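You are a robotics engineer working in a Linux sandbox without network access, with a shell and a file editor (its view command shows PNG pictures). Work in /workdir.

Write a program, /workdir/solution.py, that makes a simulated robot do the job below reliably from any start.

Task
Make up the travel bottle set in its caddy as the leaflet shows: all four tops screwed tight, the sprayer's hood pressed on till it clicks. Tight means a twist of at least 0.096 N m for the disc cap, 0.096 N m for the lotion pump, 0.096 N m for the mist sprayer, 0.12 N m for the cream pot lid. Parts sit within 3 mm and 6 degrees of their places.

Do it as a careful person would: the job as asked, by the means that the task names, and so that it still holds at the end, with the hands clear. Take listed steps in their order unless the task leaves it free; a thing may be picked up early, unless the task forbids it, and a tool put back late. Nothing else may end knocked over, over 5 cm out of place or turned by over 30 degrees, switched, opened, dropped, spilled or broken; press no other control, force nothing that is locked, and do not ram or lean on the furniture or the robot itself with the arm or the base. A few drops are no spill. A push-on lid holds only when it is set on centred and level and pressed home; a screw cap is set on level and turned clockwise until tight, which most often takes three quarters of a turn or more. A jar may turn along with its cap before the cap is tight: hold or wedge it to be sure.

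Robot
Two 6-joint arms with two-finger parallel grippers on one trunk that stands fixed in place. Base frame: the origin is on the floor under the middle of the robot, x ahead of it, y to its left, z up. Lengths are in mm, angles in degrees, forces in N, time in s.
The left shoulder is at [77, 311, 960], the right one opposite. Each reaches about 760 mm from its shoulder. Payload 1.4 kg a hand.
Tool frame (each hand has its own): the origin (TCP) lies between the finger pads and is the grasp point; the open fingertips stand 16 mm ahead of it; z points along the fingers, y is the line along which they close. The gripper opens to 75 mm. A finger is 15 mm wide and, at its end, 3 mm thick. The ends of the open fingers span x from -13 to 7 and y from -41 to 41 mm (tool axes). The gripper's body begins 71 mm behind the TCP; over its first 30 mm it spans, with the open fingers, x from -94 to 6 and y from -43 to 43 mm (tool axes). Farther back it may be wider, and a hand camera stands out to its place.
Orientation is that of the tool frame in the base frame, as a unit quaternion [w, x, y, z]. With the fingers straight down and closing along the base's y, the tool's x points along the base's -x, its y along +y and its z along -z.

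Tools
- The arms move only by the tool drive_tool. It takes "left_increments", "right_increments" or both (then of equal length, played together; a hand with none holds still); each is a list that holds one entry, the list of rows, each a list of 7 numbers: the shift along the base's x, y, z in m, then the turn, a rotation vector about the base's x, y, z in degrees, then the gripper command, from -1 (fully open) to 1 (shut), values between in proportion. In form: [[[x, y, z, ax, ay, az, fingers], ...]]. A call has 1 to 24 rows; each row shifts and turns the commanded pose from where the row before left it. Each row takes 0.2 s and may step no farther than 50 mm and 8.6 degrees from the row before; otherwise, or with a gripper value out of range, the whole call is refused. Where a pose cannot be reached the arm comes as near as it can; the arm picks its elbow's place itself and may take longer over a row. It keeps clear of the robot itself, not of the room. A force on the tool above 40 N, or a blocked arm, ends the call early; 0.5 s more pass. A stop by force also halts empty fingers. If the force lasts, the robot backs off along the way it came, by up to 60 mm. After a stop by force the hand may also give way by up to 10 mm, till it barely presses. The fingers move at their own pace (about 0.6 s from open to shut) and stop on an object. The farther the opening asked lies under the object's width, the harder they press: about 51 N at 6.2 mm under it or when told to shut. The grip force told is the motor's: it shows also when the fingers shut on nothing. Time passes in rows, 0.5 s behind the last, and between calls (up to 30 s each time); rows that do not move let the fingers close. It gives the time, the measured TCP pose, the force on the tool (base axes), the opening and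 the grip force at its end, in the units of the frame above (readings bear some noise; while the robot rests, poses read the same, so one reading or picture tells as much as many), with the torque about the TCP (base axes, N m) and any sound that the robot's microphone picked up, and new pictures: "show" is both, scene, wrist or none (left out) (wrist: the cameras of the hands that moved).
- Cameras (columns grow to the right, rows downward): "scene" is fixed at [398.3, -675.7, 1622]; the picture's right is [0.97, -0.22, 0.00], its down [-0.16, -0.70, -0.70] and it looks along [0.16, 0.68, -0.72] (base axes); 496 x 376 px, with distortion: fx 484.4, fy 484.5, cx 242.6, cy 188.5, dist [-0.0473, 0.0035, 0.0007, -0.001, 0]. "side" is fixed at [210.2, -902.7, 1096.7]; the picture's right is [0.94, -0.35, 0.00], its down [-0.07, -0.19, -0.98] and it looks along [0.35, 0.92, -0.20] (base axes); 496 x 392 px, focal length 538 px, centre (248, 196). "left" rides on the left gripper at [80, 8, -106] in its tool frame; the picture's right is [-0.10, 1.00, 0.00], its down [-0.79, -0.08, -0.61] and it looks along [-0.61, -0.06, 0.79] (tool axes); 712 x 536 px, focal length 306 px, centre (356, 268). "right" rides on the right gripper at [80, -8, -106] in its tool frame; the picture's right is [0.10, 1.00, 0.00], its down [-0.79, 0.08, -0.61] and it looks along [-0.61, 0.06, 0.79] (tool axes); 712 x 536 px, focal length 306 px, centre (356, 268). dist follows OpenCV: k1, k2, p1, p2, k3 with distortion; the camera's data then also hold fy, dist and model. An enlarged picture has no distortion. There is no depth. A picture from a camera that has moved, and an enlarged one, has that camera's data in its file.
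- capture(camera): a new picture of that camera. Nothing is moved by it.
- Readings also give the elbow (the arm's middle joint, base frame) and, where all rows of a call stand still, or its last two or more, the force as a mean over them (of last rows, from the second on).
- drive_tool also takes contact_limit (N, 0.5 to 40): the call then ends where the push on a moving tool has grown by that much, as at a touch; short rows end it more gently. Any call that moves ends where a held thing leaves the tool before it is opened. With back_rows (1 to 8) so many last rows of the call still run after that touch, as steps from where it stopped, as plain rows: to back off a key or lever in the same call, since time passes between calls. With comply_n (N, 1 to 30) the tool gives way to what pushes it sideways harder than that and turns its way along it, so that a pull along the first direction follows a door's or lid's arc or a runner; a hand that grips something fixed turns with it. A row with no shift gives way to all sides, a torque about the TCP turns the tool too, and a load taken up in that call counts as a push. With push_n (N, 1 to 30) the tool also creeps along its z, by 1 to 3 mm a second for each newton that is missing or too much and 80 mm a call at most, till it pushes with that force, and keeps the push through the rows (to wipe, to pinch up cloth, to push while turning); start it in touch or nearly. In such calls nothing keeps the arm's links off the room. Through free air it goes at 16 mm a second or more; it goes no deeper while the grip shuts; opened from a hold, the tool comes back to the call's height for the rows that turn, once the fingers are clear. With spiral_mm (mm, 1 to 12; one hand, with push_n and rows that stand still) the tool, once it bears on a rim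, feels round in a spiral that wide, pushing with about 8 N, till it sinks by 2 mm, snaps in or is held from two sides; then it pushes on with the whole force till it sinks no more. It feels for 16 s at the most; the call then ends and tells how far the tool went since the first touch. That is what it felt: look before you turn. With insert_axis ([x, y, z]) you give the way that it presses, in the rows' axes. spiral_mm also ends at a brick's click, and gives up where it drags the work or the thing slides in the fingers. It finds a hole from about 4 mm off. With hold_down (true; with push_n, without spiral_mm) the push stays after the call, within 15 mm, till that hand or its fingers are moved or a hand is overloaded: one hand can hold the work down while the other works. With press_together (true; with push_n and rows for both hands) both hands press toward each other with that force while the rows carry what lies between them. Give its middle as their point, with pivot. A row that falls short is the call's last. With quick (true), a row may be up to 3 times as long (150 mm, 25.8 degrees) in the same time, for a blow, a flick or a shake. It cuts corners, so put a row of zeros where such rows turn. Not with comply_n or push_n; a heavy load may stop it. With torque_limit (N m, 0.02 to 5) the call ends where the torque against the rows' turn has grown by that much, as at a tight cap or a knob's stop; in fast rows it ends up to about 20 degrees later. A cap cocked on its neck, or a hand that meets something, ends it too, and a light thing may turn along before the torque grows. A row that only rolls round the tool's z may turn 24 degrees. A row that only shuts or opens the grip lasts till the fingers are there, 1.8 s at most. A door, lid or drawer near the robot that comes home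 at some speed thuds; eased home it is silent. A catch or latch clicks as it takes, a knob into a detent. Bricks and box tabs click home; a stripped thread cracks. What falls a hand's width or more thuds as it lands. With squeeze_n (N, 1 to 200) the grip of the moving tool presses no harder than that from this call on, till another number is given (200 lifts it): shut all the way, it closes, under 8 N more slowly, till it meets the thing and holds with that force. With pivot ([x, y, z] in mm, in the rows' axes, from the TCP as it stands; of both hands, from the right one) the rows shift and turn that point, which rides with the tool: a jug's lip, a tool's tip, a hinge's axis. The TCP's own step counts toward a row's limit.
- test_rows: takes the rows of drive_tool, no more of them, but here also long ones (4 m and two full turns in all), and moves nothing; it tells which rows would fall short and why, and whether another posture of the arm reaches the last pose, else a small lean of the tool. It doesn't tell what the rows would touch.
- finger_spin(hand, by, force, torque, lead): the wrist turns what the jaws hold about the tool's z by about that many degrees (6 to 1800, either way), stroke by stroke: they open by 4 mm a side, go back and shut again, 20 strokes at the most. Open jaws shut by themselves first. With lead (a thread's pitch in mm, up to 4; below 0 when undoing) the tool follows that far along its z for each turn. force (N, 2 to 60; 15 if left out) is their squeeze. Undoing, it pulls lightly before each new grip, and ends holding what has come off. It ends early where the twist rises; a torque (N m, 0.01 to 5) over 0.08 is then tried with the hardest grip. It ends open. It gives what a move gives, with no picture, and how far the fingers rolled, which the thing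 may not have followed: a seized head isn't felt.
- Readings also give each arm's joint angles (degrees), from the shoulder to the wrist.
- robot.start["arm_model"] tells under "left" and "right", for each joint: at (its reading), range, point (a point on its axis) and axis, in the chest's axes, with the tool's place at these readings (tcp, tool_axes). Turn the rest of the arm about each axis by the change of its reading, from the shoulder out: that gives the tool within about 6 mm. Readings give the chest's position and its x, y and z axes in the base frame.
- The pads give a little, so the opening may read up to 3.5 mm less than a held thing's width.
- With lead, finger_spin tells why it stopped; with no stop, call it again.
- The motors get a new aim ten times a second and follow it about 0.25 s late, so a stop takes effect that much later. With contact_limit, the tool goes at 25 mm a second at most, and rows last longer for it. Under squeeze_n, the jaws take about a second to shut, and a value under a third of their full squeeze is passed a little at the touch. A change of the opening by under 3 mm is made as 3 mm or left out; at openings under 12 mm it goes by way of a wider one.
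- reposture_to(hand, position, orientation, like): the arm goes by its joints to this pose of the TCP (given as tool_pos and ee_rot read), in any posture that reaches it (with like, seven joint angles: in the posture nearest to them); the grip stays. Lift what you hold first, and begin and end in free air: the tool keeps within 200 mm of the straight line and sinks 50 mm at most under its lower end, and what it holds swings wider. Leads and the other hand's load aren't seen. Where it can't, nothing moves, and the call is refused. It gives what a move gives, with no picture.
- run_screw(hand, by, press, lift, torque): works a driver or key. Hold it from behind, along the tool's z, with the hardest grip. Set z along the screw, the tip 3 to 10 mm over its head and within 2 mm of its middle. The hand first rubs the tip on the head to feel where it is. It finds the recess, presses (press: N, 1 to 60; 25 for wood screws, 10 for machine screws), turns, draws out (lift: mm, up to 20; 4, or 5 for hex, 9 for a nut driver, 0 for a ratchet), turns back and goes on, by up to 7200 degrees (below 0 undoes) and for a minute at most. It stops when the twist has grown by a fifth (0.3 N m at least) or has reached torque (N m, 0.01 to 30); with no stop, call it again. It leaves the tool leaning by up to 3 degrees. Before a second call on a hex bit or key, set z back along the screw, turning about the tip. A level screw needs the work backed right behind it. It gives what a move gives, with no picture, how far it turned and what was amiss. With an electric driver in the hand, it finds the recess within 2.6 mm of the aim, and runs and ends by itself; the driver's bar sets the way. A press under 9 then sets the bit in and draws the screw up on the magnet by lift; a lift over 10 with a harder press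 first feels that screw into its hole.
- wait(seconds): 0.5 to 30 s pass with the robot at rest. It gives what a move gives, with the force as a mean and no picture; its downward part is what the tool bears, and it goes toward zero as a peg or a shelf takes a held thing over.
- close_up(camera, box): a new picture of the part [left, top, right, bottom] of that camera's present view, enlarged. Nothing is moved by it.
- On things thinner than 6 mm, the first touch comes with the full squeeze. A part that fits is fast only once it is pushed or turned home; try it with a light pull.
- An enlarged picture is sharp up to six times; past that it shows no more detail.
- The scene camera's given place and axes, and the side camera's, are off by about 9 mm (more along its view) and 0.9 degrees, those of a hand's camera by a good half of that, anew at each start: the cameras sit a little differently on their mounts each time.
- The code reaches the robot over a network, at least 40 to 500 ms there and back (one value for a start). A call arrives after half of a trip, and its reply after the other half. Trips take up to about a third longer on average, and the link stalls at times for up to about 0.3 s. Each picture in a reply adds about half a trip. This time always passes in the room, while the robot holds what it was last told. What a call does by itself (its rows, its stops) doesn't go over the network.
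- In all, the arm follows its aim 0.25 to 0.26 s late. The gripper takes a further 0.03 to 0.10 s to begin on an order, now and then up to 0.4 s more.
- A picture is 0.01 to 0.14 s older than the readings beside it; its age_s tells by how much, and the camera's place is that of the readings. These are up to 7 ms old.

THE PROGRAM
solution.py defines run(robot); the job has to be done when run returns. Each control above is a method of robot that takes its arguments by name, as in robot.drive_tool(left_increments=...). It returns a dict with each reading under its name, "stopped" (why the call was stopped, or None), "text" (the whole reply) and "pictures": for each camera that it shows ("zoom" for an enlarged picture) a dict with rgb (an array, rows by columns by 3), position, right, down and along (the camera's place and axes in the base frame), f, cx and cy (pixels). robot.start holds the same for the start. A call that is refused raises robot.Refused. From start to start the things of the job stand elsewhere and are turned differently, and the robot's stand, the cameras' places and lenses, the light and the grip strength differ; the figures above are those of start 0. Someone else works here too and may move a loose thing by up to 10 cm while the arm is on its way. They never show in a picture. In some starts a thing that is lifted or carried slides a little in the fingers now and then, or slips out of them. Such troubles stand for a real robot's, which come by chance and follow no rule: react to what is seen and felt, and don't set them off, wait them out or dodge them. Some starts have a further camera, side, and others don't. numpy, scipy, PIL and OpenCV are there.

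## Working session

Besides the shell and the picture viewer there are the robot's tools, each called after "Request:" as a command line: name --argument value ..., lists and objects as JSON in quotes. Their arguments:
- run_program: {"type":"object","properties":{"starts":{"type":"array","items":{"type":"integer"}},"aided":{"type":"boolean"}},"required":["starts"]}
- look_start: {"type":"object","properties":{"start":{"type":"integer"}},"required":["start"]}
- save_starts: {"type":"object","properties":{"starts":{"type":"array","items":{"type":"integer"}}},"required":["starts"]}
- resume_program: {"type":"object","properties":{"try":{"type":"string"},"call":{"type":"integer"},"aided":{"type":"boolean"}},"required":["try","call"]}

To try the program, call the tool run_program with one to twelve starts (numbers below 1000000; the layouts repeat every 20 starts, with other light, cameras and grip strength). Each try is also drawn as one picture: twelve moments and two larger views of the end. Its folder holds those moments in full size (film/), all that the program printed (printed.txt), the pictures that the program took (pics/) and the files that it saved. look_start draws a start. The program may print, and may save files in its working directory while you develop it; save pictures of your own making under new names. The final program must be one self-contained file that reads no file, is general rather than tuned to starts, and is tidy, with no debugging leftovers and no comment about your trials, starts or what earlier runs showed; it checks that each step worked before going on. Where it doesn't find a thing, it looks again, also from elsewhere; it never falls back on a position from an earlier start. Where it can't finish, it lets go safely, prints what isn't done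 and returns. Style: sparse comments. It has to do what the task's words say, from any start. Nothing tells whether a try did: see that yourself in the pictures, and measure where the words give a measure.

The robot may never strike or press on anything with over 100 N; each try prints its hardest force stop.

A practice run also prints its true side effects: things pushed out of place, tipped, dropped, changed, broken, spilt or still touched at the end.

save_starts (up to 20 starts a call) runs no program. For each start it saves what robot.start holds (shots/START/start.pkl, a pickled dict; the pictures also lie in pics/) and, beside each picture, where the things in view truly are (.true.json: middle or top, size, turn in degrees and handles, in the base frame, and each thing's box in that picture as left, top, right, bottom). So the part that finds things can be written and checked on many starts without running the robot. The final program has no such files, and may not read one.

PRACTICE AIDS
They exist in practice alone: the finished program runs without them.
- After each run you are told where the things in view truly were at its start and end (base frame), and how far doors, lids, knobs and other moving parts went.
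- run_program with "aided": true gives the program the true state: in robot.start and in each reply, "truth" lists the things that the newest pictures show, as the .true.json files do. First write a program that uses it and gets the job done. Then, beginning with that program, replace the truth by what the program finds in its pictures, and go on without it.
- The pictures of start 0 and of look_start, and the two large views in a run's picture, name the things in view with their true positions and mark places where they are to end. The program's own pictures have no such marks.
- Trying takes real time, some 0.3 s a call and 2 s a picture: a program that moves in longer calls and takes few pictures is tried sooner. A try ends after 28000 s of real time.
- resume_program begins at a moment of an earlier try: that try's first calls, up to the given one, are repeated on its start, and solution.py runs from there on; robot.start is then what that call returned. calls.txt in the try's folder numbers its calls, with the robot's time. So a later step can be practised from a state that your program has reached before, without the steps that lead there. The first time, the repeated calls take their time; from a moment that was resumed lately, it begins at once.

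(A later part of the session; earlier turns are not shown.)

```bash
cd /workdir; cat src/d_arm.py src/e_scene.py
```

```text
# ---------------------------------------------------------------- the arms

UPPER_ARM, FOREARM, WRIST_LINK, WRIST_TO_TOOL = 264.0, 252.2, 73.9, np.array([44.6, 0.0, 166.1])
LOWEST = np.array([-140, -50, 36, -82, -80, -112])  # the elbow is kept well bent
HIGHEST = np.array([140, 110, 165, 82, 80, 112])
FRICTION = np.array([0.11, 0.42, 0.16, 0.2, 0.19, 0.17])  # degrees by which a joint trails
BIAS = np.array([12, 12, 12, 2, 2, 2])  # the most by which a free tool rests off its command
STIFFNESS = np.radians([80, 80, 80, 10, 10, 10])  # N m per degree


def hand_turn(heading, tilt):
    """Fingers down, then tilted forward and headed; they close level."""
    return rot(UP * heading) @ rot((0, -tilt, 0)) @ np.diag([-1.0, 1.0, -1.0])


def posture(shoulder, T):
    """Joint angles, joint axes and a point on each, for a pose of the tool."""
    R = T[:3, :3]
    wrist = T[:3, 3] - R @ WRIST_TO_TOOL
    heading = np.arctan2(wrist[1] - shoulder[1], wrist[0] - shoulder[0])
    out = np.array([np.cos(heading), np.sin(heading), 0])
    side = np.array([-out[1], out[0], 0])
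    link = unit(R[:, 2] - R[:, 2] @ side * side)
    knuckle, hinge = wrist - WRIST_LINK * link, shoulder + 20 * out
    r, z = (knuckle - hinge) @ out, (knuckle - hinge)[2]
    bend = np.arccos(np.clip((r * r + z * z - UPPER_ARM ** 2 - FOREARM ** 2) / (2 * UPPER_ARM * FOREARM), -1, 1))
    rise = np.arctan2(z, r) + np.arctan2(FOREARM * np.sin(bend), UPPER_ARM + FOREARM * np.cos(bend))
    elbow = hinge + UPPER_ARM * (np.cos(rise) * out + np.sin(rise) * UP)
    pitch, swing = np.arctan2(link @ out, -link[2]), np.cross(link, side)
    angles = np.degrees([heading, np.pi / 2 - rise, bend, np.pi / 2 + rise - bend - pitch,
                         np.arcsin(R[:, 2] @ side), np.arctan2(R[:, 1] @ swing, -R[:, 0] @ swing)])
    angles += (0, 0, 13.8, -13.8, 0, 0)
    return angles, np.array([UP, side, side, side, swing, R[:, 2]]), np.array([shoulder, hinge, elbow, knuckle, wrist, wrist])


def bent(T, axes, points, angles):
    for R, point in zip(rot(axes * angles[:, None])[::-1], points[::-1]):
        T = pose(point - R @ point, R) @ T
    return T


def levers(place, axes, points):
    """Takes a force (N) and a torque (N m) at the place to the joints' torques."""
    return np.c_[np.cross(axes, place - points) / 1000, axes]


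class Arm:
    """One arm with its camera. T is where the tool truly is, by a model of how the readings err.

    The model's terms: joint offsets, the base's pose, sag, backlash, the tool's pose, and a rest
    that fades as the arm moves on.
    """

    USUAL = np.r_[np.zeros(12), 0.03, 0.18, 0.31, 0.2, -0.13, -0.08, np.zeros(12)]
    SPREAD = np.r_[0.7, 1.2, 1.5, 3.5, 1.8, 3, 25, 25, 25, 0.6, 0.6, 1.5, 0.04, 0.1, 0.12, 0.4, 0.03, 0.04,
                   2, 1, 2.5, 0.3, 0.3, 0.3, 0.5, 0.5, 0.5, 0.1, 0.1, 0.1]

    def __init__(self, robot, name):
        self.robot, self.name, self.sign = robot, name, 1 if name == 'left' else -1
        self.shoulder = np.array(robot.start['chest position']) + (60, 300 * self.sign, 0)
        self.terms, self.terms_cov = self.USUAL.copy(), np.diag(self.SPREAD ** 2)
        self.play, self.reading, self.held, self.heard = np.zeros(6), None, None, ''
        self.white = WHITE
        self.note(robot.start)
        self.mount = self.given_mount = inv(self.reading) @ Picture(robot.start['pictures'][name]).given
        self.grip, self.command = self.opening, self.reading
        self.lead, self.bias, self.adrift = np.zeros(6), np.zeros(6), 0

    @property
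    def camera(self):
        return self.T @ self.mount

    def solids(self):
        return [(self.T, solid) for solid in hand_solids(round(self.opening))]

    def points(self, opening=None):
        return hand_points(round(self.opening if opening is None else opening), tuple(self.mount[:3, 3].round()))

    def model(self, reading, play):
        """The true pose for a reading, and its slope in the model's terms."""
        _, axes, points = posture(self.shoulder, reading)
        place, x = reading[:3, 3], self.terms
        weights = [((points[1] + points[2]) / 2, 1.0), ((points[2] + points[3]) / 2, 0.8),
                   ((points[3] + points[4]) / 2, 0.4), (0.55 * points[4] + 0.45 * place, 1.0)]
        load = np.array([sum(np.cross(at - points[j], -0.00981 * mass * UP) @ axes[j] for at, mass in weights[j - 1:])
                         for j in range(1, 5)])
        offsets = x[:6] + np.r_[0, load * x[12:16], 0] + (play[0] * x[16], 0, 0, 0, play[4] * x[17], 0)
        T = bent(reading @ pose(x[18:21], rot(x[21:24])), axes, points, offsets)
        T = nudged(shifted(turn_about(self.shoulder, x[9:12]) @ T, x[6:9]), x[24:])
        J = np.vstack([np.radians(np.cross(axes, place - points)).T, axes.T])
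        base = np.eye(6)
        base[:3, 3:] = np.radians(np.cross(np.eye(3), place - self.shoulder)).T
        return T, np.c_[J, base, J[:, 1:5] * load, (J * play)[:, [0, 4]], np.kron(np.eye(2), T[:3, :3]), np.eye(6)]

    def reading_for(self, T, play=None, rounds=3):
        reading = nudged(T, gap(self.reading, self.T))
        for _ in range(rounds):
            reading = nudged(reading, gap(T, self.model(reading, self.play if play is None else play)[0]))
        return reading

    def played(self, play, a, b):
        return np.clip(play + (posture(self.shoulder, b)[0] - posture(self.shoulder, a)[0]) / 0.15, -1, 1)

    def room(self, T):
        """Degrees to the nearest joint's limit at this pose; below 0 it is out of reach."""
        angles = posture(self.shoulder, self.reading_for(T, rounds=1))[0]
        return min((angles - LOWEST).min(), (HIGHEST - angles).min())

    def covariance(self):
        return self.slope @ self.terms_cov @ self.slope.T

    def loosen(self, keep, extra=0.0):
        self.terms[24:] *= keep
        self.terms_cov[24:] *= keep
        self.terms_cov[:, 24:] *= keep
        self.terms_cov[24:, 24:] += np.diag(self.SPREAD[24:] ** 2 * (1 - keep ** 2 + extra ** 2))

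    def doubt(self):
        """Leaves room for a fault in what has been learnt."""
        self.terms_cov = self.terms_cov + np.diag((0.1 * self.SPREAD) ** 2)

    def learn(self, expected, covariance):
        """Takes T, as a picture has placed it, into the model."""
        seen, before = self.T, self.covariance()
        gain = self.terms_cov @ self.slope.T @ np.linalg.inv(before)
        for _ in range(3):
            self.terms += gain @ gap(seen, self.model(self.reading, self.play)[0])
        self.terms_cov -= gain @ (before - covariance) @ gain.T
        self.terms_cov = (self.terms_cov + self.terms_cov.T) / 2
        self.loosen(1.0, 0.3)
        self.T, self.slope = self.model(self.reading, self.play)

    def note(self, reply):
        w, x, y, z = reply[self.name + '_ee_rot']
        reading = pose(reply[self.name + '_tool_pos'], Rotation.from_quat([x, y, z, w]).as_matrix())
        if self.reading is not None:
            d = gap(reading, self.reading)
            self.play = self.played(self.play, self.reading, reading)
            self.loosen(np.exp(-(norm(d[:3]) + 3 * norm(d[3:])) / 120))
        self.reading, self.opening = reading, reply[self.name + '_opening']
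        self.twist, self.heard = reply[self.name + '_ft_torque'][2], str(reply.get('heard') or '')
        self.T, self.slope = self.model(reading, self.play)

    def picture(self, pause):
        """A picture by the hand's camera, once the arm has come to rest."""
        for _ in range(4):
            if pause:
                self.note(self.robot.wait(seconds=0.7))
            picture = Picture(self.robot.capture(camera=self.name)['pictures'][self.name])
            d = gap(picture.given, self.reading @ self.given_mount)
            pause = norm(d[:3]) > 1.2 or norm(d[3:]) > 0.3
            if not pause:
                break
        return picture

    def drive(self, commands, **options):
        fingers = float(np.clip(1 - self.grip / 37.5, -1, 1))
        stops = [self.command] + commands
        commands = [T for a, b in zip(stops, commands) for T in between(a, b, 45, 8)] + commands[-1:] * 2
        for k in range(0, len(commands), 24):
            part = commands[k:k + 24]
            rows = [[*map(float, gap(b, a) / (1000, 1000, 1000, 1, 1, 1)), fingers]
                    for a, b in zip([self.command] + part, part)]
            try:
                reply = self.robot.drive_tool(**{self.name + '_increments': [rows]}, **options)
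            except self.robot.Refused as refusal:
                return str(refusal)
            self.note(reply)
            self.command = part[-1]
            if reply['stopped'] or 'out of reach' in reply['text']:
                self.command, self.lead, self.adrift = self.reading, np.zeros(6), 2
                return reply['stopped'] or 'out of reach'
        return None

    def follow(self, path, push=None):
        """Moves the tool through true poses, exerting a force and torque at each if given."""
        commands, reading, play = [], self.reading, self.play
        for k, T in enumerate(path):
            before = posture(self.shoulder, reading)[0]
            play = self.played(play, reading, self.reading_for(T, play, 1))
            reading = self.reading_for(T, play)
            angles, axes, points = posture(self.shoulder, reading)
            self.lead = np.clip(self.lead + (angles - before) / 0.08, -1, 1)
            offsets = self.lead * FRICTION
            if push is not None:
                offsets = offsets + levers(reading[:3, 3], axes, points) @ push[k] / STIFFNESS
            commands.append(nudged(bent(reading, axes, points, offsets), self.bias))
        return self.drive(commands)

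    def glide(self, path):
        """Moves through free air, which shows how the arm lies off its command or, after a stop, where that is."""
        stopped = self.follow(path)
        if stopped:
            raise Trouble(f'the {self.name} arm was stopped: {stopped}')
        due = bent(self.reading, *posture(self.shoulder, self.reading)[1:], self.lead * FRICTION)
        if self.adrift:
            self.command, self.adrift = nudged(due, self.bias), self.adrift - 1
        else:
            self.bias = np.clip((self.bias + gap(self.command, due)) / 2, -BIAS, BIAS)

    def settle(self, T, shift=0.8, turn=0.6, tries=6):
        for _ in range(tries):
            d = gap(T, self.T)
            if norm(d[:3] * (1, 1, 0.6)) < shift and norm(d[3:]) < turn:
                break
            self.glide(between(self.T, T, 10, 3))

    def fingers(self, opening, squeeze=None):
        self.grip = opening
        self.drive([self.command] * (4 if squeeze else 1), **({'squeeze_n': squeeze} if squeeze else {}))

    def relax(self):
        """Takes the load off what the hand touches."""
        self.follow([self.T])


# ---------------------------------------------------------------- finding things

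FAIR_MATCH = 0.55


class Scene:
    """The robot and what it knows of the things."""

    def __init__(self, robot):
        self.robot = robot
        self.left, self.right = self.arms = Arm(robot, 'left'), Arm(robot, 'right')
        self.things = [
            Thing('board', board_shape(), 180), Thing('caddy', caddy_shape(), 360), Thing('block', block_shape(), 180),
            *(Thing(colour, bottle_shape(colour), 90) for colour in ('green', 'orange', 'blue')),
            Thing('pot', pot_shape(), 90), Thing('disc', disc_shape()),
            Thing('lid', lid_shape()), Thing('hood', hood_shape()),
            Thing('sprayer', sprayer_shape()), Thing('pump', pump_shape(), 360)]
        self.named = {t.name: t for t in self.things}
        self.board, self.caddy, self.block = self.things[:3]

    def look(self, arm, *things):
        """Takes a picture and fits the scene to it. The things named may have shifted a little."""
        for thing in self.things:
            if thing.rest is not None:
                thing.local = thing.rest
        before, doubt = [thing.local for thing in self.things], arm.terms_cov.copy()
        for attempt in range(3):
            view = View(arm, arm.picture(pause=attempt > 0), self.things)
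            expected, astray = arm.T, attempt == 2
            if astray:
                arm.loosen(1.0, 6)
            view.balance()
            spread = np.sqrt(np.diag(arm.covariance()))
            if spread[:3].max() > 1.3 or spread[3:].max() > 0.35:
                view.aim(3 if spread[:3].max() > 10 or astray else 1)
                view.balance()
            covariance = view.fit(expected, things)
            for thing in things:
                if thing.support > 40 and thing.match < 0.7:
                    fitted, least = view.state(), max(thing.match + 0.1, 0.68)
                    view.snap(thing)
                    other = view.fit(expected, things)
                    if thing.match > least:
                        covariance = other
                    else:
                        view.restore(fitted)
            if view.match() >= FAIR_MATCH + 0.1 * astray:
                for thing, local in zip(self.things, before):
                    if thing.match < 0.5:
                        thing.local = local
                arm.learn(expected, covariance)
                return view
            say('      poor look %.2f' % view.match())
            if not astray:
                ratings = view.state()[1]
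            view.restore((expected, [(local, *rating[1:]) for local, rating in zip(before, ratings)]))
        arm.terms_cov = doubt
        return view

    def find_board(self):
        """Finds the grey board on the wooden table in the overhead picture. Gives whether it was found."""
        picture = Picture(self.robot.capture(camera='scene')['pictures']['scene'])
        hue = cv2.GaussianBlur(picture.tones[..., :2], (0, 0), 1.5) - WHITE[:2]
        grey = np.exp(-(hue ** 2).sum(2) / 0.04) - np.exp(-((hue - (0.27, -0.45)) ** 2).sum(2) / 0.08)

        def score(draws, out):
            nudges = np.c_[draws[:, :3], 0 * draws[:, :2], draws[:, 3]]
            total = 0
            for side in (-1, 1):
                pixels = picture.project(picture.given, scatter(rim(side * out, 30), np.zeros(3), nudges))[0]
                total = total - side * (grey[picture.index(pixels)] * picture.inside(pixels)).mean(1) / 2
            return total
        places = grid(range(380, 780, 20), range(-400, 401, 20), range(660, 860, 40), range(-40, 41, 5))
        best = places[np.concatenate([score(part, 20) for part in np.array_split(places, 20)]).argmax()]
        best = best + seek(lambda d: score(best + d, 12) + score(best + d, 5), (15, 15, 25, 3))[0]
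        say('board', best, score(best[None], 10))
        if score(best[None], 10)[0] < 0.35:
            return False
        self.board.put(upright(best[:3], best[3]), None, FIXED)
        return True

    def ground(self, places):
        """The height of the board, or of the table beside it, under the places."""
        on = (np.abs(apply(inv(self.board.T), places)[..., :2]) < BOARD[:2]).all(-1)
        return self.board.place[2] - BOARD[2] * ~on

    def search(self, views, thing):
        """Searches the views for the thing, standing anywhere. Gives whether it was found."""
        if thing.name in TUBED:
            places = apply(self.block.T, grid((0,), range(-60, 61, 2), (BLOCK_HEIGHT,)))
        else:
            step = 10 if thing in (self.caddy, self.block) else 6
            places = apply(self.board.T, grid(range(-190, 191, step), range(-330, 331, step), (0,)))
            places[:, 2] = self.ground(places)
        for other in self.things[3:]:
            if other is not thing and other.known:
                places = places[np.linalg.norm(places - other.place, axis=1) > 20]
        reach = {'caddy': 60, 'block': 60, 'pump': 0}.get(thing.name, thing.period / 2)
        yaws = yaw_of(self.board.T) + (np.arange(-reach, reach, 10 if reach == 60 else 30) if reach else np.zeros(1))
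        rates, best = [view.evidence(thing, 200) for view in views], (-1, None)
        for yaw in yaws:
            turns = np.tile(rot(UP * yaw), (len(places), 1, 1))
            gain = sum(rate(places, turns)[0] for rate in rates)
            if gain.max() > best[0]:
                best = gain.max(), upright(places[gain.argmax()], yaw)
        say('   search', thing.name, '%.2f' % best[0], best[1] is None or apply(inv(self.board.T), best[1][:3, 3]) + (575, 25, 0))
        if best[0] < 0.4:
            return False
        thing.put(best[1], *((self.block, STANDING, TUBE) if thing.name in TUBED else ()))
        clearest = views[np.argmax([rate(best[1][None, :3, 3], best[1][None, :3, :3])[0][0] for rate in rates])]
        clearest.snap(thing, 2.5)
        return True

    def find_nozzle(self, views, reach=180):
        """Turns the pump about its axis to where it suits the views best."""
        pump = self.named['pump']
        T, rates, scores = pump.T, [view.evidence(pump, 2000) for view in views], []
        for yaw in range(-reach, reach, 6):
            pump.move(T @ upright((0, 0, 0), yaw))
            score = sum(rate(pump.place[None], pump.T[None, :3, :3])[0, 0] for rate in rates) - abs(yaw) / reach / 10
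            for view in views:
                P, tangents, _, _ = view.edges([pump])
                if len(P):
                    score += view.edge_merit(P, tangents, pump.place)(np.zeros((1, 6)))[0] * len(P) / 20
            scores.append((score, pump.T))
        pump.move(max(scores, key=first)[1])

    def find_mount(self, arm):
        """Finds where the camera sits on the hand, from the outline of the fingers. Gives whether they were seen."""
        eye = Eye(arm.name, arm.mount, 6, 0.35)
        for opening in (75, 0):
            arm.fingers(opening)
            picture, expected = Picture(self.robot.capture(camera=arm.name)['pictures'][arm.name]), eye.T
            if opening:
                P = grid((6,), range(-75, 76, 2), range(-45, 40, 2))
                hand = [(np.eye(4), solid) for solid in hand_solids(opening)]
                inside, near = (hidden(eye.T[:3, 3], P, hand, margin) for margin in (-0.1, -9))
                P, sides = P[near], np.where(inside[near], 1 / inside.sum(), -1 / (near & ~inside).sum())
                dark = -np.clip(picture.tones[..., 2], 3.9, 4.6)

                def score(shifts):
                    return dark[picture.index(picture.project(eye.T, P - shifts[:, None])[0])] @ sides
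                eye.T = shifted(eye.T, seek(score, (7, 7, 7))[0])
            fingers = Thing('fingers', finger_shape(opening))
            fingers.put(np.eye(4), None, FIXED)
            eye.learn(expected, View(eye, picture, [fingers]).fit(expected, [fingers], (7, 5, 4, 3, 2, 2)))
            say('fingers', arm.name, opening, '%.2f' % fingers.match, eye.T[:3, 3])
            if fingers.match < 0.7:
                return False
        arm.mount, arm.given_mount = eye.T, inv(arm.reading) @ picture.given
        return True
```

```bash
cd /workdir; cat src/f_motion.py; cat src/h_job.py
```

```text
# ---------------------------------------------------------------- moving among the things

PAD_CORNER = np.array([6.7, 0.0, 16.0])
# Where a hand looks at the board from: x, y, z, heading and tilt.
LOOKOUTS = (((-165, 130, 230, -20, 12), (-60, 150, 200, -20, 18), (-130, 60, 190, 5, 30)),
            ((-190, 20, 220, 0, 20), (-110, 240, 200, -45, 25), (-20, 70, 200, -15, 40)))


def grip_pose(place, heading, tilt, height, past):
    """The tool's pose with the pads' lowest corner so high over a place, and so far past it."""
    R = hand_turn(heading, tilt)
    return pose(place + height * UP + past * rot(UP * heading)[:, 0] - R @ PAD_CORNER, R)


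def ahead(T):
    """The level direction in which a hand points."""
    return rot(UP * heading_of(T))[:, 0]


def inward(arm, T):
    """The level direction from a pose to the arm's shoulder."""
    return unit((arm.shoulder - T[:3, 3]) * (1, 1, 0))


def drawn_back(arm, T, distances):
    """The pose, then the pose drawn back along the hand and toward the shoulder by each distance."""
    return [T] + [shifted(T, far * way) for far in distances for way in (-ahead(T), inward(arm, T))]


class Mover(Scene):

    def extent(self, arm, T, opening=None, load=True):
        """Points all over the hand, and over what it holds, at a pose."""
        P = arm.points(opening)
        if arm.held and load:
            tube = grid((0,), (0,), range(-int(TUBE) * (arm.held.name in TUBED), 1, 6))
            P = np.vstack([P, apply(arm.held.local, np.vstack([arm.held.shape.spots, arm.held.shape.corners, tube]))])
        return apply(T, P)

    def clearance(self, arm, T, opening=None, load=True):
        """The least gap between the hand, with what it holds, and anything else."""
        P = self.extent(arm, T, opening, load)
        least = min(40.0, P[:, 2].min() - self.board.place[2] + BOARD[2])
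        for thing in self.things:
            if thing.known and arm not in thing.line():
                Q = apply(inv(thing.T), P)
                Q = Q[((Q > thing.shape.corners.min(0) - least) & (Q < thing.shape.corners.max(0) + least)).all(1)]
                if len(Q):
                    least = min([least] + [solid.distance(Q).min() for solid in thing.shape.solids])
        return least

    def ease(self, arm, poses, opening):
        """How comfortably the hand, without its load, takes these poses; below 0 it cannot."""
        ease = 10.0
        for T in poses:
            ease = min(ease, arm.room(T) - 3)
            if ease >= 0:
                ease = min(ease, 3 * (self.clearance(arm, T, opening, load=False) - 2))
            if ease < 0:
                break
        return ease

    def access(self, arm, T, opening):
        """How comfortably the open hand gets to a pose and away, and the pose that it comes from."""
        ease, back = self.ease(arm, [T], opening), -ahead(T)
        shifts = -55 * T[:3, 2], 45 * UP + 20 * back, 55 * back + 15 * UP, 55 * UP, 50 * UP + 15 * inward(arm, T)
        best = (-99, shifted(T, shifts[0]))
        for k, shift in enumerate(shifts):
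            if ease - k / 2 > best[0]:
                way = self.ease(arm, between(T, shifted(T, shift), 12), opening)
                best = max(best, (min(ease, way) - k / 2, shifted(T, shift)), key=first)
        return best

    def raised(self, arm, T, height):
        """The pose moved up, and back as far as the reach asks, till hand and load are so high over the board."""
        lift = max(0.0, self.board.place[2] + height - self.extent(arm, T)[:, 2].min())
        return max(drawn_back(arm, shifted(T, lift * UP), range(20, 161, 20)), key=lambda P: min(arm.room(P), 3))

    def route(self, arm, goal, straight):
        """A short clear way to the goal: straight if that is allowed, or up, across and down."""
        stops, top = [arm.T, goal], max(arm.T[2, 3], goal[2, 3])
        ends = [(T[:3, 3], self.clearance(arm, T) - 1.5, arm.room(T) - 1) for T in stops]
        ways = [(0, (0, 1))] * straight
        for lift in (0, 15, 30, 50, 75, 100, 130):
            k = len(stops)
            for T in stops[:2]:
                stops += drawn_back(arm, shifted(T, (top + lift - T[2, 3]) * UP), (40, 90, 150))
            ways += [(1 + lift + 12 * (i + j), (0, k + i, k + 7 + j, 1)) for i in range(7) for j in range(7)]

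        @cache
        def leg(i, j, margin):
            """The steps from stop to stop, or None. Near its ends a way may be as cramped as they are."""
            path = between(stops[i], stops[j]) if norm(gap(stops[i], stops[j])) > 1 else []
            for T in path[::-3] + path:
                needs = np.min([(margin, 0)] + [np.add(least, 0.15 * norm(T[:3, 3] - end)) for end, *least in ends], 0)
                if self.clearance(arm, T) < needs[0] or arm.room(T) < needs[1]:
                    return None
            return path
        for margin, (_, way) in product((14, 7, 2), sorted(ways)):
            legs = list(zip(way, way[1:]))
            if all(leg(i, j, margin) is not None for i, j in legs[::2] + legs[1::2]):
                return [T for i, j in legs for T in leg(i, j, margin)]
        raise Trouble(f'no clear way for the {arm.name} arm')

    def travel(self, arm, goal, straight=True):
        path = self.route(arm, goal, straight)
        if path:
            arm.glide(path)

    def park(self, arm):
        goal = pose(arm.shoulder + (310, 70 * arm.sign, 20), hand_turn(0, 60))
        if norm(gap(goal, arm.T)) > 40:
            self.travel(arm, goal, straight=False)

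    def make_way(self, arm):
        self.park(self.right if arm is self.left else self.left)

    def calibrate(self):
        """Finds each camera's seat on its hand, the board, and what one hand sees on it."""
        stands = ((330, 60, 30, 70), (270, 130, 60, 85), (330, 0, 70, 50))

        def go(arm, x, y, z, tilt):
            arm.glide(between(arm.T, pose(arm.shoulder + (x, y * arm.sign, z), hand_turn(0, tilt)), 30, 6))
        for arm in self.arms:
            if not any(go(arm, *stand) or self.find_mount(arm) for stand in stands):
                raise Trouble(f"the {arm.name} hand's fingers were not seen")
        for stand in stands[1:] + stands[:1]:
            if self.find_board():
                return self.find_missing(self.overview(self.left, LOOKOUTS[0]))
            for arm in self.arms:
                go(arm, *stand)
        raise Trouble('the board was not found')

    def overview(self, arm, lookouts):
        """Views of the whole board by one hand."""
        self.make_way(arm)
        views = []
        for x, y, z, heading, tilt in lookouts:
            place = apply(self.board.T, (x, y * arm.sign, z))
            self.travel(arm, self.raised(arm, pose(place, hand_turn(heading * arm.sign, tilt)), 150), False)
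            views.append(self.look(arm).freeze())
        return views

    def review(self, views):
        """Forgets the things that the views do not show where they are taken to be."""
        totals = {thing: np.zeros(4) for thing in views[0].things[1:]}
        for view in views:
            view.fit(view.eye.T, totals)
            for thing, total in totals.items():
                shown, share = view.share(thing)
                total += shown, shown * share, thing.support, thing.support * thing.match
        say('   review', *['%s %.2f/%.1f %.2f/%d' % (t.name, v[1] / (v[0] + .01), v[0], v[3] / (v[2] + 1), v[2]) for t, v in totals.items()])
        for thing, (shown, gain, support, hits) in totals.items():
            colour, edges = (gain + 0.1) / (shown + 0.5), (hits + 30) / (support + 50)
            if thing.rest is None:
                gone = edges + colour / 2 < 0.6
            else:
                gone = edges < (0.8 if colour < -0.5 else 0.35)
            if gone and thing.known:
                thing.lose()

    def find_missing(self, views):
        for thing in self.things[1:]:
            if thing.local is None and (thing.name not in TUBED or self.block.known):
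                if self.search(views, thing) and thing.name == 'pump':
                    self.find_nozzle(views)
        self.review(views)

    def survey(self):
        """Finds all things that are not where they were last seen."""
        views = []
        for lookouts in LOOKOUTS:
            for arm in sorted(self.arms, key=lambda arm: abs(arm.T[1, 3])):
                views += self.overview(arm, lookouts)
            self.review(views)
            self.find_missing(views)
            missing = [thing.name for thing in self.things if not thing.known]
            if not missing:
                return
        raise Trouble('not found: ' + ', '.join(missing))


# ---------------------------------------------------------------- the job

class Thread(NamedTuple):
    flask: str
    start: float  # the top's height on the flask when it is set on
    depth: float
    tilt: float  # of the hand that turns it
    tight: float  # N m


THREADS = {'disc': Thread('green', 82.8, 6, 50, 0.096), 'pump': Thread('orange', 82.8, 6 + TUBE, 62, 0.096),
           'sprayer': Thread('blue', 82.8, 6 + TUBE, 50, 0.096), 'lid': Thread('pot', 46.8, 4.5, 50, 0.12)}
PITCH, THREAD_LENGTH = 3.0, 6.0
HOOD_SET, HOOD_HOME = 18.4, 17.4  # heights on the sprayer
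STEPS = ('green', 'orange', 'blue', 'pot', 'disc', 'pump', 'sprayer', 'hood', 'lid')


class Job(Handler):

    def __init__(self, robot):
        super().__init__(robot)
        self.holes = {}

    def seat(self, thing):
        """Puts a bottle or the pot into its pocket."""
        y, _, top = POCKETS[thing.name]
        if thing.parent is not self.caddy:
            spot = Spot(self.caddy, np.array([0, y, CADDY_FLOOR]), top - CADDY_FLOOR, 90)
            arm = self.bring(thing, spot)
            self.open(arm, thing)
            thing.seat(self.caddy, upright(spot.offset), SEATED)
            self.withdraw(arm)
            self.watch(arm, self.caddy, thing)

    def swing(self, top):
        """The arm, the tilt and the run of headings that give the longest stroke, down to the thread's end."""
        thread, was, best = THREADS[top.name], top.local, (0, None)
        top.local = upright((thread.start - THREAD_LENGTH) * UP, yaw_of(was))
        for tilt, arm in product(TILTS[:6], self.arms):
            run = []
            for heading in HEADINGS:
                clear = self.ease(arm, [self.hold_pose(top, heading, tilt)], GRIPS[top.name].opening) > 2
                run = run + [heading] if clear else []
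                best = max(best, (4 * len(run) - 2 * abs(tilt - thread.tilt), (arm, tilt, run)), key=first)
        top.local = was
        if best[0] < 8:
            raise Trouble(f'no room to turn the {top.name}')
        return best[1]

    def stroke(self, arm, top, readings):
        """Turns the held top clockwise as far as the hand has room. Gives the angle, and whether it is tight.

        The twist is read against the usual reading of earlier strokes. It climbs steeply at the
        thread's end, and stays level above the least twist where the caddy turns along.
        """
        start, axis, least = arm.T, top.parent.place, THREADS[top.name].tight
        turned, twists, tight = 0, [0, 0], False

        def goal(angle):
            return shifted(turn_about(axis, -angle * UP) @ start, -PITCH * angle / 360 * UP)

        def ease(angle):
            return self.ease(arm, [goal(angle)], GRIPS[top.name].opening)
        cramped = np.clip(ease(0) - 2, -3, 0)
        while not tight and self.grips(arm, top):
            steps = [1.5] if max(twists[-2:]) > 0.06 else [3] if len(twists) < 4 else [3, 6, 9, 12]
            angles = list(takewhile(lambda angle: ease(angle) >= cramped, np.add(turned, steps)))
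            if not angles:
                break
            turned, path = angles[-1], [goal(angle) for angle in angles[::-2][::-1]]
            if arm.follow(path, [downward(2)] * len(path)):
                raise Trouble(f'the {arm.name} arm was stopped while turning the {top.name}')
            twists.append(arm.twist - np.median(readings))
            if twists[-1] < 0.06:
                readings.append(arm.twist)
            lasting = min(twists[-16:]) > 0.06 and np.median(twists[-16:]) > least + 0.02
            tight = lasting or twists[-2] > least + 0.02 and twists[-1] > least + 0.09
        say('   stroke', top.name, turned, np.array(twists[2:]), 'base %.2f' % np.median(readings), arm.opening)
        self.open(arm, top)
        top.seat(top.parent, nudged(top.local, (0, 0, -PITCH * turned / 360, 0, 0, -turned)), THREADED)
        return turned, tight

    @staticmethod
    def circle(arm, top, goal):
        """Swings the open fingers round the top to the goal."""
        angle = heading_of(arm.T) - heading_of(goal)
        arm.glide([turn_about(top.place, a * UP) @ goal for a in np.linspace(angle, 0, 2 + int(abs(angle) / 5))[1:]])

    def gauge(self, arm, top):
        """Looks how the top stands on its thread. Gives its height."""
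        view = self.watch(arm, self.caddy, top)
        if top.name == 'pump':
            self.find_nozzle([view], 54)
        top.rest = upright(top.local[2, 3] * UP, yaw_of(top.local))
        say('   height %.1f' % top.local[2, 3], 'yaw %.0f' % yaw_of(top.local), 'caddy', self.caddy.place, '%.1f' % yaw_of(self.caddy.T))
        return top.local[2, 3]

    def regrip(self, top, arm, tilt, run):
        """Grips the top as early in the swing as a nozzle lets it."""
        def free(heading):
            return min(2.5, self.nozzle_gap(top, self.hold_pose(top, heading, tilt)))
        for _ in range(3):
            roomy = [heading for heading in run[:0:-1] if arm.room(self.hold_pose(top, heading, tilt)) > 7]
            heading = max(roomy or run[:0:-1], key=free)
            self.circle(arm, top, self.hold_pose(top, heading, tilt))
            self.gauge(arm, top)
            if free(heading) > 1:
                return self.close_on(arm, top, heading, tilt, 40)
        raise Trouble(f'no grip on the {top.name}')

    def set_on(self, top):
        """Sets a top on its flask and gives it the first stroke."""
        thread = THREADS[top.name]
        flask = self.named[thread.flask]
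        spot = Spot(flask, thread.start * UP, thread.depth)
        facing = spot._replace(step=360)  # the thread has whole turns, so a nozzle ends up as it is set on
        if top.name == 'pump' and (top.parent in self.arms or self.plan(top, facing)):
            spot = facing
        arm = self.bring(top, spot)
        save_state(self, top.name + '_on')
        top.seat(flask, upright(thread.start * UP, yaw_of(inv(flask.T) @ top.T)), THREADED)
        arm.held, start = None, arm.T
        self.stroke(arm, top, [0.04] * 3)
        self.circle(arm, top, start)
        self.withdraw(arm)
        self.watch(arm, *top.line()[::-1])

    def screw(self, top):
        """Screws a top on, till it is tight and has sunk by the thread's length."""
        thread, readings, total, stops = THREADS[top.name], [0.04] * 3, 0, 0
        if top.parent is not self.named[thread.flask]:
            self.set_on(top)
        arm, tilt, run = self.swing(top)
        say('SWING', arm.name, tilt, run[0], run[-1])
        middle = run[len(run) // 2]
        self.approach(arm, top, middle, tilt)
        while stops < 3 and total < 1100:
            self.regrip(top, arm, tilt, run)
            turned, tight = self.stroke(arm, top, readings)
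            total, stops = total + max(turned, 20), (stops + 1) * tight
            if not turned or tight and self.gauge(arm, top) < thread.start - THREAD_LENGTH + 0.6:
                break
        self.circle(arm, top, self.hold_pose(top, middle, tilt))
        self.withdraw(arm)
        self.watch(arm, *top.line()[::-1])
        say('TIGHT', top.name, stops, total, 'height %.1f' % top.local[2, 3], 'caddy', self.caddy.place, yaw_of(self.caddy.T))
        if not stops or top.local[2, 3] > thread.start - 1.5:
            raise Trouble(f'the {top.name} does not screw down')

    def cover(self, hood):
        """Sets the hood on the sprayer and presses it home."""
        sprayer = self.named['sprayer']
        if hood.parent is not sprayer:
            arm = self.bring(hood, Spot(sprayer, HOOD_SET * UP, 36.2 - HOOD_SET))
            self.open(arm, hood)
            hood.seat(sprayer, upright(HOOD_SET * UP), PERCHED)
            self.withdraw(arm)
            self.watch(arm, self.caddy, hood)
            save_state(self, 'hood_on')
        self.press(hood)

    def press(self, hood):
        """Presses on the middle of the hood with the shut fingertips, harder each time, till it clicks."""
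        def goal(height, heading, tilt):
            return grip_pose(hood.place, heading, tilt, hood.shape.corners[:, 2].max() + height, 0)

        def merit(arm, heading, tilt):
            ease = self.ease(arm, [goal(height, heading, tilt) for height in (4, 20)], 0)
            bearing = np.degrees(np.arctan2(*(hood.place - arm.shoulder)[1::-1]))
            return min(ease, 4) - tilt / 3 - abs(heading - bearing) / 5 - 100 * (ease < 1)
        arm, *stance = best = max(product(self.arms, HEADINGS, range(30, 71, 4)), key=lambda choice: merit(*choice))
        if merit(*best) < -99:
            raise Trouble('the hood is out of reach')
        say('PRESS', arm.name, stance)
        self.make_way(arm)
        arm.fingers(0, 20)
        push = np.r_[0.08 * ahead(goal(0, *stance)) - UP, 0, 0, 0]
        for force in (19, 21, 23):
            self.travel(arm, goal(14, *stance))
            self.watch(arm, self.caddy, hood)
            say('   hood', hood.local[:3, 3], lean_of(hood.T))
            arm.settle(goal(4, *stance))
            reached = self.sink(arm, lambda height: goal(height, *stance))
            say('   touch %.1f' % reached)
            if reached < -3.5:
                raise Trouble('the fingers do not feel the hood')
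            touch = goal(reached - 0.5, *stance)
            forces = [*np.linspace(0, force, 10)[1:], *[force] * 4, *np.linspace(force, 0, 6)[1:]]
            arm.follow([touch] * len(forces), [f * push for f in forces])
            clicked = 'snap' in arm.heard or 'click' in arm.heard
            say('   press', force, gap(arm.T, touch), arm.heard)
            arm.glide(between(arm.T, goal(14, *stance), 8))
            if clicked:
                hood.seat(hood.parent, upright(HOOD_HOME * UP), PERCHED)
                self.withdraw(arm)
                self.watch(arm, self.caddy, hood)
                say('HOOD', hood.local[:3, 3], lean_of(hood.T))
                return
        raise Trouble('the hood does not click')

    def undone(self):
        return [name for name in STEPS if not self.named[name].done]

    def work(self):
        """Does the steps in their order. It looks everything over at the start, after a trouble and at the end."""
        self.calibrate()
        troubles = []
        for _ in range(20):
            try:
                for arm in self.arms:
                    self.retreat(arm)
                self.survey()
                if not self.undone():
                    return
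                for name in self.undone():
                    step = self.seat if name in POCKETS else self.screw if name in THREADS else self.cover
                    step(self.named[name])
                    self.named[name].done = True
                    save_state(self, name)
            except Trouble as trouble:
                say('TROUBLE', self.undone()[:1], trouble)
                troubles.append(self.undone())
                for arm in self.arms:
                    arm.doubt()
                if troubles.count(self.undone()) > 5:
                    raise

    def stand_down(self):
        """Sets down whatever a hand holds, and takes the hands away."""
        for arm in self.arms if self.board.known else ():
            try:
                self.retreat(arm)
                if arm.held:
                    self.set_down(arm)
                self.park(arm)
            except Trouble as trouble:
                print(f'The {arm.name} hand is not clear: {trouble}.')


def run(robot):
    job = Job(robot)
    try:
        job.work()
    except (Trouble, robot.Refused) as trouble:
        print(f'Stopped: {trouble}.')
    job.stand_down()
    print('Not done: ' + ', '.join(job.undone()) + '.' if job.undone() else 'The set is made up.')
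```

```bash
cd /workdir; cat src/g_handle.py
```

```text
# ---------------------------------------------------------------- taking, carrying and setting down

class Grip(NamedTuple):
    height: float  # of the pads' corner, over the thing's origin
    past: float  # how far that corner reaches past the thing's axis
    width: float
    opening: float
    squeeze: float


GRIPS = {'green': Grip(42, 8, 34, 58, 30), 'orange': Grip(42, 8, 34, 58, 30), 'blue': Grip(42, 8, 34, 58, 30),
         'pot': Grip(27, 8, 42, 62, 30), 'disc': Grip(4, 2, 25.5, 46, 20), 'lid': Grip(4, 2, 42, 58, 20),
         'pump': Grip(4, 0, 26, 53, 20), 'sprayer': Grip(4, 2, 26, 46, 20), 'hood': Grip(9, 2, 26, 46, 12)}
TILTS = (50, 56, 44, 62, 38, 70, 30, 76, 20)
HEADINGS = np.arange(-112, 113, 4)
LANDED = 2.8  # mm over its place, up to which a thing counts as down
FLEX = 0.55  # mm by which the readings sink for each N that the hand bears


def downward(force):
    return np.array([0, 0, -force, 0, 0, 0.0])


class Spot(NamedTuple):
    """A place on a base. A thing has to come straight down to it by its depth, at a multiple of its step in yaw.

    With a drop, the thing is let go that high over the place, and may lean as it is let go.
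    """
    base: Thing
    offset: np.ndarray
    depth: float
    step: float = 4
    drop: float = 0
    lean: float = 0

    def pose(self, yaw, height=0.0):
        return self.base.T @ upright(self.offset + height * UP, yaw)


class Handler(Mover):

    def watch(self, arm, *things, least=0.45):
        """Looks, and makes sure that the things are where they are taken to be."""
        view = self.look(arm, *things)
        for thing in things:
            if thing.support > 60 and thing.match < 0.65:
                shown, share = view.share(thing)
                if share * (shown > 0.2) < (0.35 if thing.match < least else -0.6):
                    say('      share', thing.name, '%.2f %.2f match %.2f' % (shown, share, thing.match))
                    raise Trouble(f'the {thing.name} is not where it was')
        if view.match() < FAIR_MATCH:
            raise Trouble(f'the {arm.name} camera does not show what was expected')
        return view

    def hold_pose(self, thing, heading, tilt):
        grip = GRIPS[thing.name]
        if thing.period == 90:
            heading += wrap(yaw_of(thing.T) - heading, 90)
        return grip_pose(thing.place, heading, tilt, grip.height, grip.past)

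    @staticmethod
    def nozzle_gap(thing, T):
        """By how much the fingers miss the pump's nozzle as they close; 4 mm are plenty."""
        if thing.name != 'pump':
            return 4
        fingers = np.vstack([solid.skin(2)[0] for solid in hand_solids(26)[:4:2]])
        return min(4, thing.shape.solids[-1].distance(apply(inv(thing.T) @ T, fingers)).min())

    def pick(self, arm, thing, tilt, spot):
        """The best heading from which to take the thing to the spot at this tilt: (ease, heading)."""
        headings = wrap(yaw_of(thing.T), 90) + np.array([-90, 0, 90]) if thing.period == 90 else HEADINGS[::2]
        best, opening = (-1.0, 0), GRIPS[thing.name].opening
        stops = [thing.T, shifted(thing.T, (thing.depth + 12) * UP)]
        if spot.step == 360:
            headings, stops = HEADINGS, stops + [spot.pose(0), spot.pose(0, spot.depth + 12)]
        poses = [self.hold_pose(thing, heading, tilt) for heading in headings]
        eases = [self.ease(arm, [stop @ inv(thing.T) @ T for stop in stops], opening) for T in poses]
        for ease, heading, T in sorted(zip(eases, headings, poses), key=lambda r: abs(r[1]) / 100 - r[0]):
            if ease > best[0] + 1 and self.nozzle_gap(thing, T) > 3:
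                best = max(best, (min(ease, self.access(arm, T, opening)[0]), heading), key=first)
        return best

    def landing(self, arm, thing, local, spot):
        """The best yaw for the thing, held like this, at the spot: (ease, yaw). Tops get room to turn clockwise."""
        opening, best, was = GRIPS[thing.name].opening, (-1.0, 0), (thing.local, thing.parent)
        thing.parent = None
        for yaw in np.arange(0, 360, spot.step):
            thing.local = spot.pose(yaw, spot.drop)
            T = thing.local @ inv(local)
            if abs(heading_of(T)) < 115:
                ease = self.ease(arm, [T, shifted(T, (max(spot.depth - spot.drop, 0) + 12) * UP)], opening)
                bonus = 0.01 * heading_of(T) if spot.base in self.things[3:] else -0.01 * abs(heading_of(T))
                if ease >= 0 and min(ease, 8) + bonus > best[0]:
                    ease = min(ease, self.access(arm, T, opening)[0])
                    if ease >= 0:
                        best = max(best, (max(0, min(ease, 8) + bonus), yaw), key=first)
        thing.local, thing.parent = was
        return best

    def plan(self, thing, spot):
        """The arm, heading and tilt with which the thing can be taken to the spot, or None."""
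        best = (-9, None)
        for tilt, arm in product(TILTS, self.arms):
            cost = abs(tilt - TILTS[0]) / 8
            ease, heading = self.pick(arm, thing, tilt, spot) if 8 - cost > best[0] else (-1, 0)
            if ease >= 0:
                ease = min(ease, self.landing(arm, thing, inv(self.hold_pose(thing, heading, tilt)) @ thing.T, spot)[0])
            if ease >= 0:
                best = max(best, (min(ease, 8) - cost, (arm, heading, tilt)), key=first)
        return best[1]

    def free_spots(self, thing):
        """Spots on the front of the board with nothing near, the most open first."""
        others = np.vstack([apply(inv(self.board.T) @ t.T, t.shape.spots) for t in self.things[1:]
                            if t.known and thing not in t.line()])
        places = grid(range(-110, 1, 25), range(-200, 201, 25), (0,))
        room = np.array([np.linalg.norm(others[:, :2] - place[:2], axis=1).min() for place in places])
        merit = np.minimum(room, 75) - 0.1 * np.linalg.norm(places - (-70, 25, 0), axis=1)
        return [Spot(self.board, places[k], 0, 15) for k in np.argsort(-merit) if room[k] > 45][:14]

    def relay(self, thing, spot):
        """A free spot from which the thing can be taken to the spot, and the plan for getting it there."""
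        for stop in self.free_spots(thing) if thing.name not in TUBED else ():
            was = thing.local, thing.parent
            thing.local, thing.parent = stop.pose(0), None
            onward = self.plan(thing, spot)
            thing.local, thing.parent = was
            plan = onward and self.plan(thing, stop)
            if plan:
                return stop, plan
        raise Trouble(f'no way to bring the {thing.name} to its place')

    def approach(self, arm, thing, heading, tilt):
        """Brings the open fingers round the thing, looking at it on the way."""
        opening = GRIPS[thing.name].opening

        def stand():
            ease, T = self.access(arm, self.hold_pose(thing, heading, tilt), opening)
            if ease < -3:
                raise Trouble(f'no room to grip the {thing.name}')
            return T
        self.make_way(arm)
        arm.fingers(opening)
        above = self.raised(arm, stand(), thing.shape.corners[:, 2].max() + 10)
        self.travel(arm, above, straight=False)
        self.watch(arm, *thing.line()[::-1], least=0.45 if thing.parent else 0.6)
        if norm(gap(stand(), arm.T)) > 12:
            self.travel(arm, stand())
            self.watch(arm, thing)
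        arm.glide(between(arm.T, self.hold_pose(thing, heading, tilt), 10, 3))
        self.watch(arm, thing)

    def close_on(self, arm, thing, heading, tilt, squeeze):
        """Shuts the fingers on the thing, anew if the hand has strayed meanwhile."""
        for tolerance in (4, 4, 5, 6):
            goal = self.hold_pose(thing, heading, tilt)
            arm.settle(goal)
            arm.fingers(0, squeeze)
            if not self.grips(arm, thing):
                raise Trouble(f'the fingers did not close on the {thing.name}')
            say('      closed', thing.name, arm.opening, gap(arm.T, goal))
            if arm.T[2, 3] > goal[2, 3] + 3:
                arm.follow([goal])  # the thing may have come up with the hand
                say('      lowered', gap(arm.T, goal))
            if norm(gap(arm.T, goal)[:3]) < tolerance:
                return
            self.open(arm, thing)
            self.watch(arm, thing)
        raise Trouble(f'the hand does not get to the {thing.name}')

    @staticmethod
    def grips(arm, thing):
        return -4 < arm.opening - GRIPS[thing.name].width < 0.7

    @staticmethod
    def open(arm, thing):
        arm.relax()
        arm.fingers(GRIPS[thing.name].opening)
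        arm.held = None

    def take(self, thing, arm, heading, tilt):
        """Grips the thing and lifts it free. The pads centre it and square it up."""
        self.approach(arm, thing, heading, tilt)
        self.close_on(arm, thing, heading, tilt, GRIPS[thing.name].squeeze)
        if thing.parent is self.block:
            self.holes[thing] = Spot(self.block, thing.local[:3, 3], TUBE)
        local = inv(arm.T) @ thing.T
        axis = unit(local[:3, 2] * (1, 0, 1))
        level = np.c_[np.cross((0, 1, 0), axis), (0, 1, 0), axis]
        yaw = yaw_of(level.T @ local[:3, :3])
        yaw -= wrap(yaw, 90) * (thing.period == 90)
        thing.seat(arm, pose(local[:3, 3] * (1, 0, 1), level @ rot(UP * yaw)), GRIPPED)
        arm.held = thing
        arm.glide(between(arm.T, shifted(arm.T, (thing.depth + 12) * UP), 8))

    def check_hold(self, arm, *things, least=2.5, bumped=False):
        """Looks at the things and at what the hand holds. Gives whether that has slid in the fingers.

        A picture hardly tells a lean from a shift along the view, so a lean is believed more
        readily where the thing has also sunk in the fingers or has met something.
        """
        thing = arm.held
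        if not self.grips(arm, thing):
            raise Trouble(f'the {thing.name} has slipped out of the fingers')
        view = self.watch(arm, *things)
        held, best = view.state(), (max(thing.match - 0.08 if thing.match > 0.8 else thing.match + 0.08, 0.6), thing.rest)
        if thing.match > 0.8 and norm(thing.stray(thing.shape.middle)) < min(least, 2):
            return False
        for slack, turn in ((SHIFTED, 0), (SLIPPED, 0), (SLIPPED, 18), (SLIPPED, -18)):
            if not turn or best[0] < 0.8:
                thing.slack, thing.local = slack, turn_about(np.zeros(3), (0, turn, 0)) @ thing.rest
                view.snap(thing, 1.3)
                view.fit(arm.T, ())
                bonus = 0 if slack is SHIFTED else 0.02 if bumped or thing.stray()[2] < -1.5 else -0.15
                say('      hold', thing.name, slack[4], turn, 'match %.2f -> %.2f' % (held[1][self.things.index(thing)][1], thing.match), bonus, thing.stray(thing.shape.middle))
                if thing.support > 40:
                    best = max(best, (thing.match + bonus, thing.local), key=first)
                view.restore(held)
        thing.slack, thing.local = GRIPPED, best[1]
        if norm(thing.stray(thing.shape.middle)) < least:
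            view.restore(held)
            return False
        say('SLID' if least else '      taken', thing.name, thing.stray(thing.shape.middle))
        thing.seat(arm, thing.local, GRIPPED)
        return True

    def sink(self, arm, goal, lowest=-9):
        """Lowers the hand through goal(height) till it bears some 3 N, and eases off. Gives the height reached."""
        def height():
            return arm.T[2, 3] - goal(0)[2, 3]
        aim, push = height(), 0
        while push < 3 and height() > lowest:
            before = height()
            if push or before - aim > 4:
                aim, push = before, max(push + 1.5, 2)
            else:
                aim -= 4
            if arm.follow([goal(aim)], [downward(push)]):
                return height()
            say('      sink %.1f aim %.1f' % (height(), aim), gap(arm.T, goal(height())), push)
            if push and before - height() > 2.5:
                aim, push = height(), 0
        reached = height() + FLEX * push
        arm.relax()
        return reached

    def deliver(self, arm, spot):
        """Lowers the held thing onto the spot. Gives False where it cannot get there as it is held."""
        thing = arm.held
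        bases = [t for t in spot.base.line()[::-1] if t is not self.board]
        aims = [0, 0, 2, -2, 3.5, -3.5]  # a camera is least sure along its view, so later tries differ along it

        def hold():
            return thing.local @ pose(R=rot(spot.lean * thing.local[1, :3]))

        def goal(height):
            T = spot.pose(yaw, height) @ inv(hold())
            return shifted(T, aims[0] * ahead(T))

        def stays_at(height):
            if norm(gap(goal(height), arm.T)) > 15:
                self.travel(arm, goal(height))
            else:
                arm.settle(goal(height), tries=2)
            return not self.check_hold(arm, *bases, bumped=attempt > 0)

        def lower():
            """Gives the height at which the thing has stuck, or about 0."""
            if thing.name in TUBED:
                arm.follow(between(arm.T, goal(spot.depth - 18), 4))
                if arm.T[2, 3] > goal(spot.depth - 9)[2, 3]:
                    return spot.depth
                arm.glide(between(arm.T, goal(max(spot.drop, 22)), 6))
                if not spot.drop and self.check_hold(arm, *bases, least=5):
                    return 22
                arm.settle(goal(max(spot.drop, 18)))
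            if not spot.drop:
                return self.sink(arm, goal)
            arm.settle(goal(spot.drop))
            return 0
        for attempt in range(10):
            ease, yaw = self.landing(arm, thing, hold(), spot)
            if ease < 0:
                return False
            top = max(spot.depth, spot.drop)
            if stays_at(top + 12) and stays_at(top + 5):
                arm.settle(goal(top + 3))
                height = lower()
                say('   landed', thing.name, '%.1f' % height, aims[0])
                if not self.grips(arm, thing):
                    raise Trouble(f'the {thing.name} has slipped out of the fingers')
                if LANDED < height < 10:  # a top that has caught its thread would lift its flask
                    self.check_hold(arm, *bases, least=1.5, bumped=True)
                    height = min(height, thing.place[2] - spot.pose(0)[2, 3])
                    say('   seen %.1f' % height)
                if height <= LANDED:
                    return True
                arm.glide(between(arm.T, shifted(arm.T, (spot.depth + 10 - height) * UP), 8))
                aims.append(aims.pop(0))
        raise Trouble(f'the {thing.name} does not go down into its place')

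    def withdraw(self, arm):
        arm.glide(between(arm.T, self.access(arm, arm.T, arm.opening)[1], 10))

    def set_down(self, arm, *stops):
        """Stands the held thing on the board, or in its hole in the block, to be gripped anew."""
        thing = arm.held
        if thing.name in TUBED:
            spots = [self.holes[thing]._replace(step=step) for step in (thing.period, 4) if step]
            ways = [(drop, 0) for drop in (0, 8, 18, 30)]
        else:
            spots = [*stops, *self.free_spots(thing)]
            leans = (0, 7, -7) if thing.shape.middle[2] > 30 else (0, 7, -7, 14, -14, 21, -21)
            ways = [(0, 0)] + [(4 + abs(lean) / 4, lean) for lean in leans]
        spot = next((spot for (drop, lean), spot in product(ways, spots)
                     if self.deliver(arm, spot._replace(drop=drop, lean=lean))), None)
        if spot is None:
            raise Trouble(f'no place to set the {thing.name} down')
        self.open(arm, thing)
        yaw = yaw_of(thing.T)
        if thing.name in TUBED:
            thing.put(upright(spot.pose(0)[:3, 3], yaw), self.block, STANDING, TUBE)
        else:
            thing.put(upright((*thing.place[:2], self.board.place[2]), yaw))
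        self.withdraw(arm)
        self.watch(arm, thing)

    def bring(self, thing, spot):
        """Takes the thing, unless a hand has it, and lowers it onto the spot. Gives the arm, which still holds it."""
        for _ in range(6):
            arm, stop = thing.parent, spot
            if arm not in self.arms:
                plan = self.plan(thing, spot)
                if not plan:
                    stop, plan = self.relay(thing, spot)
                arm = plan[0]
                say('PLAN', thing.name, arm.name, plan[1:], stop.base.name, stop.offset)
                self.take(thing, *plan)
                self.check_hold(arm, least=0)
            self.make_way(arm)
            if stop is spot and self.deliver(arm, spot):
                thing.depth = spot.depth
                return arm
            self.set_down(arm, *[stop] * (stop is not spot))
        raise Trouble(f'the {thing.name} could not be brought to its place')

    def retreat(self, arm):
        """Gets the hand, with what it still holds, up and out from among the things."""
        if arm.held and not self.grips(arm, arm.held):
            say('DROPPED', arm.held.name)
            arm.held.lose()
            arm.held = None
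        arm.relax()
        if arm.held:
            lifts = [shifted(arm.T, lift * UP) for lift in range(0, 81, 10)]
            arm.glide(between(arm.T, next((T for T in lifts if self.clearance(arm, T) > 8), lifts[-1]), 8))
        elif self.clearance(arm, arm.T) < 15:
            if arm.grip == 0 and arm.opening > 5:
                arm.fingers(arm.opening + 18)
            self.withdraw(arm)
        self.travel(arm, self.raised(arm, arm.T, 130), straight=False)
```

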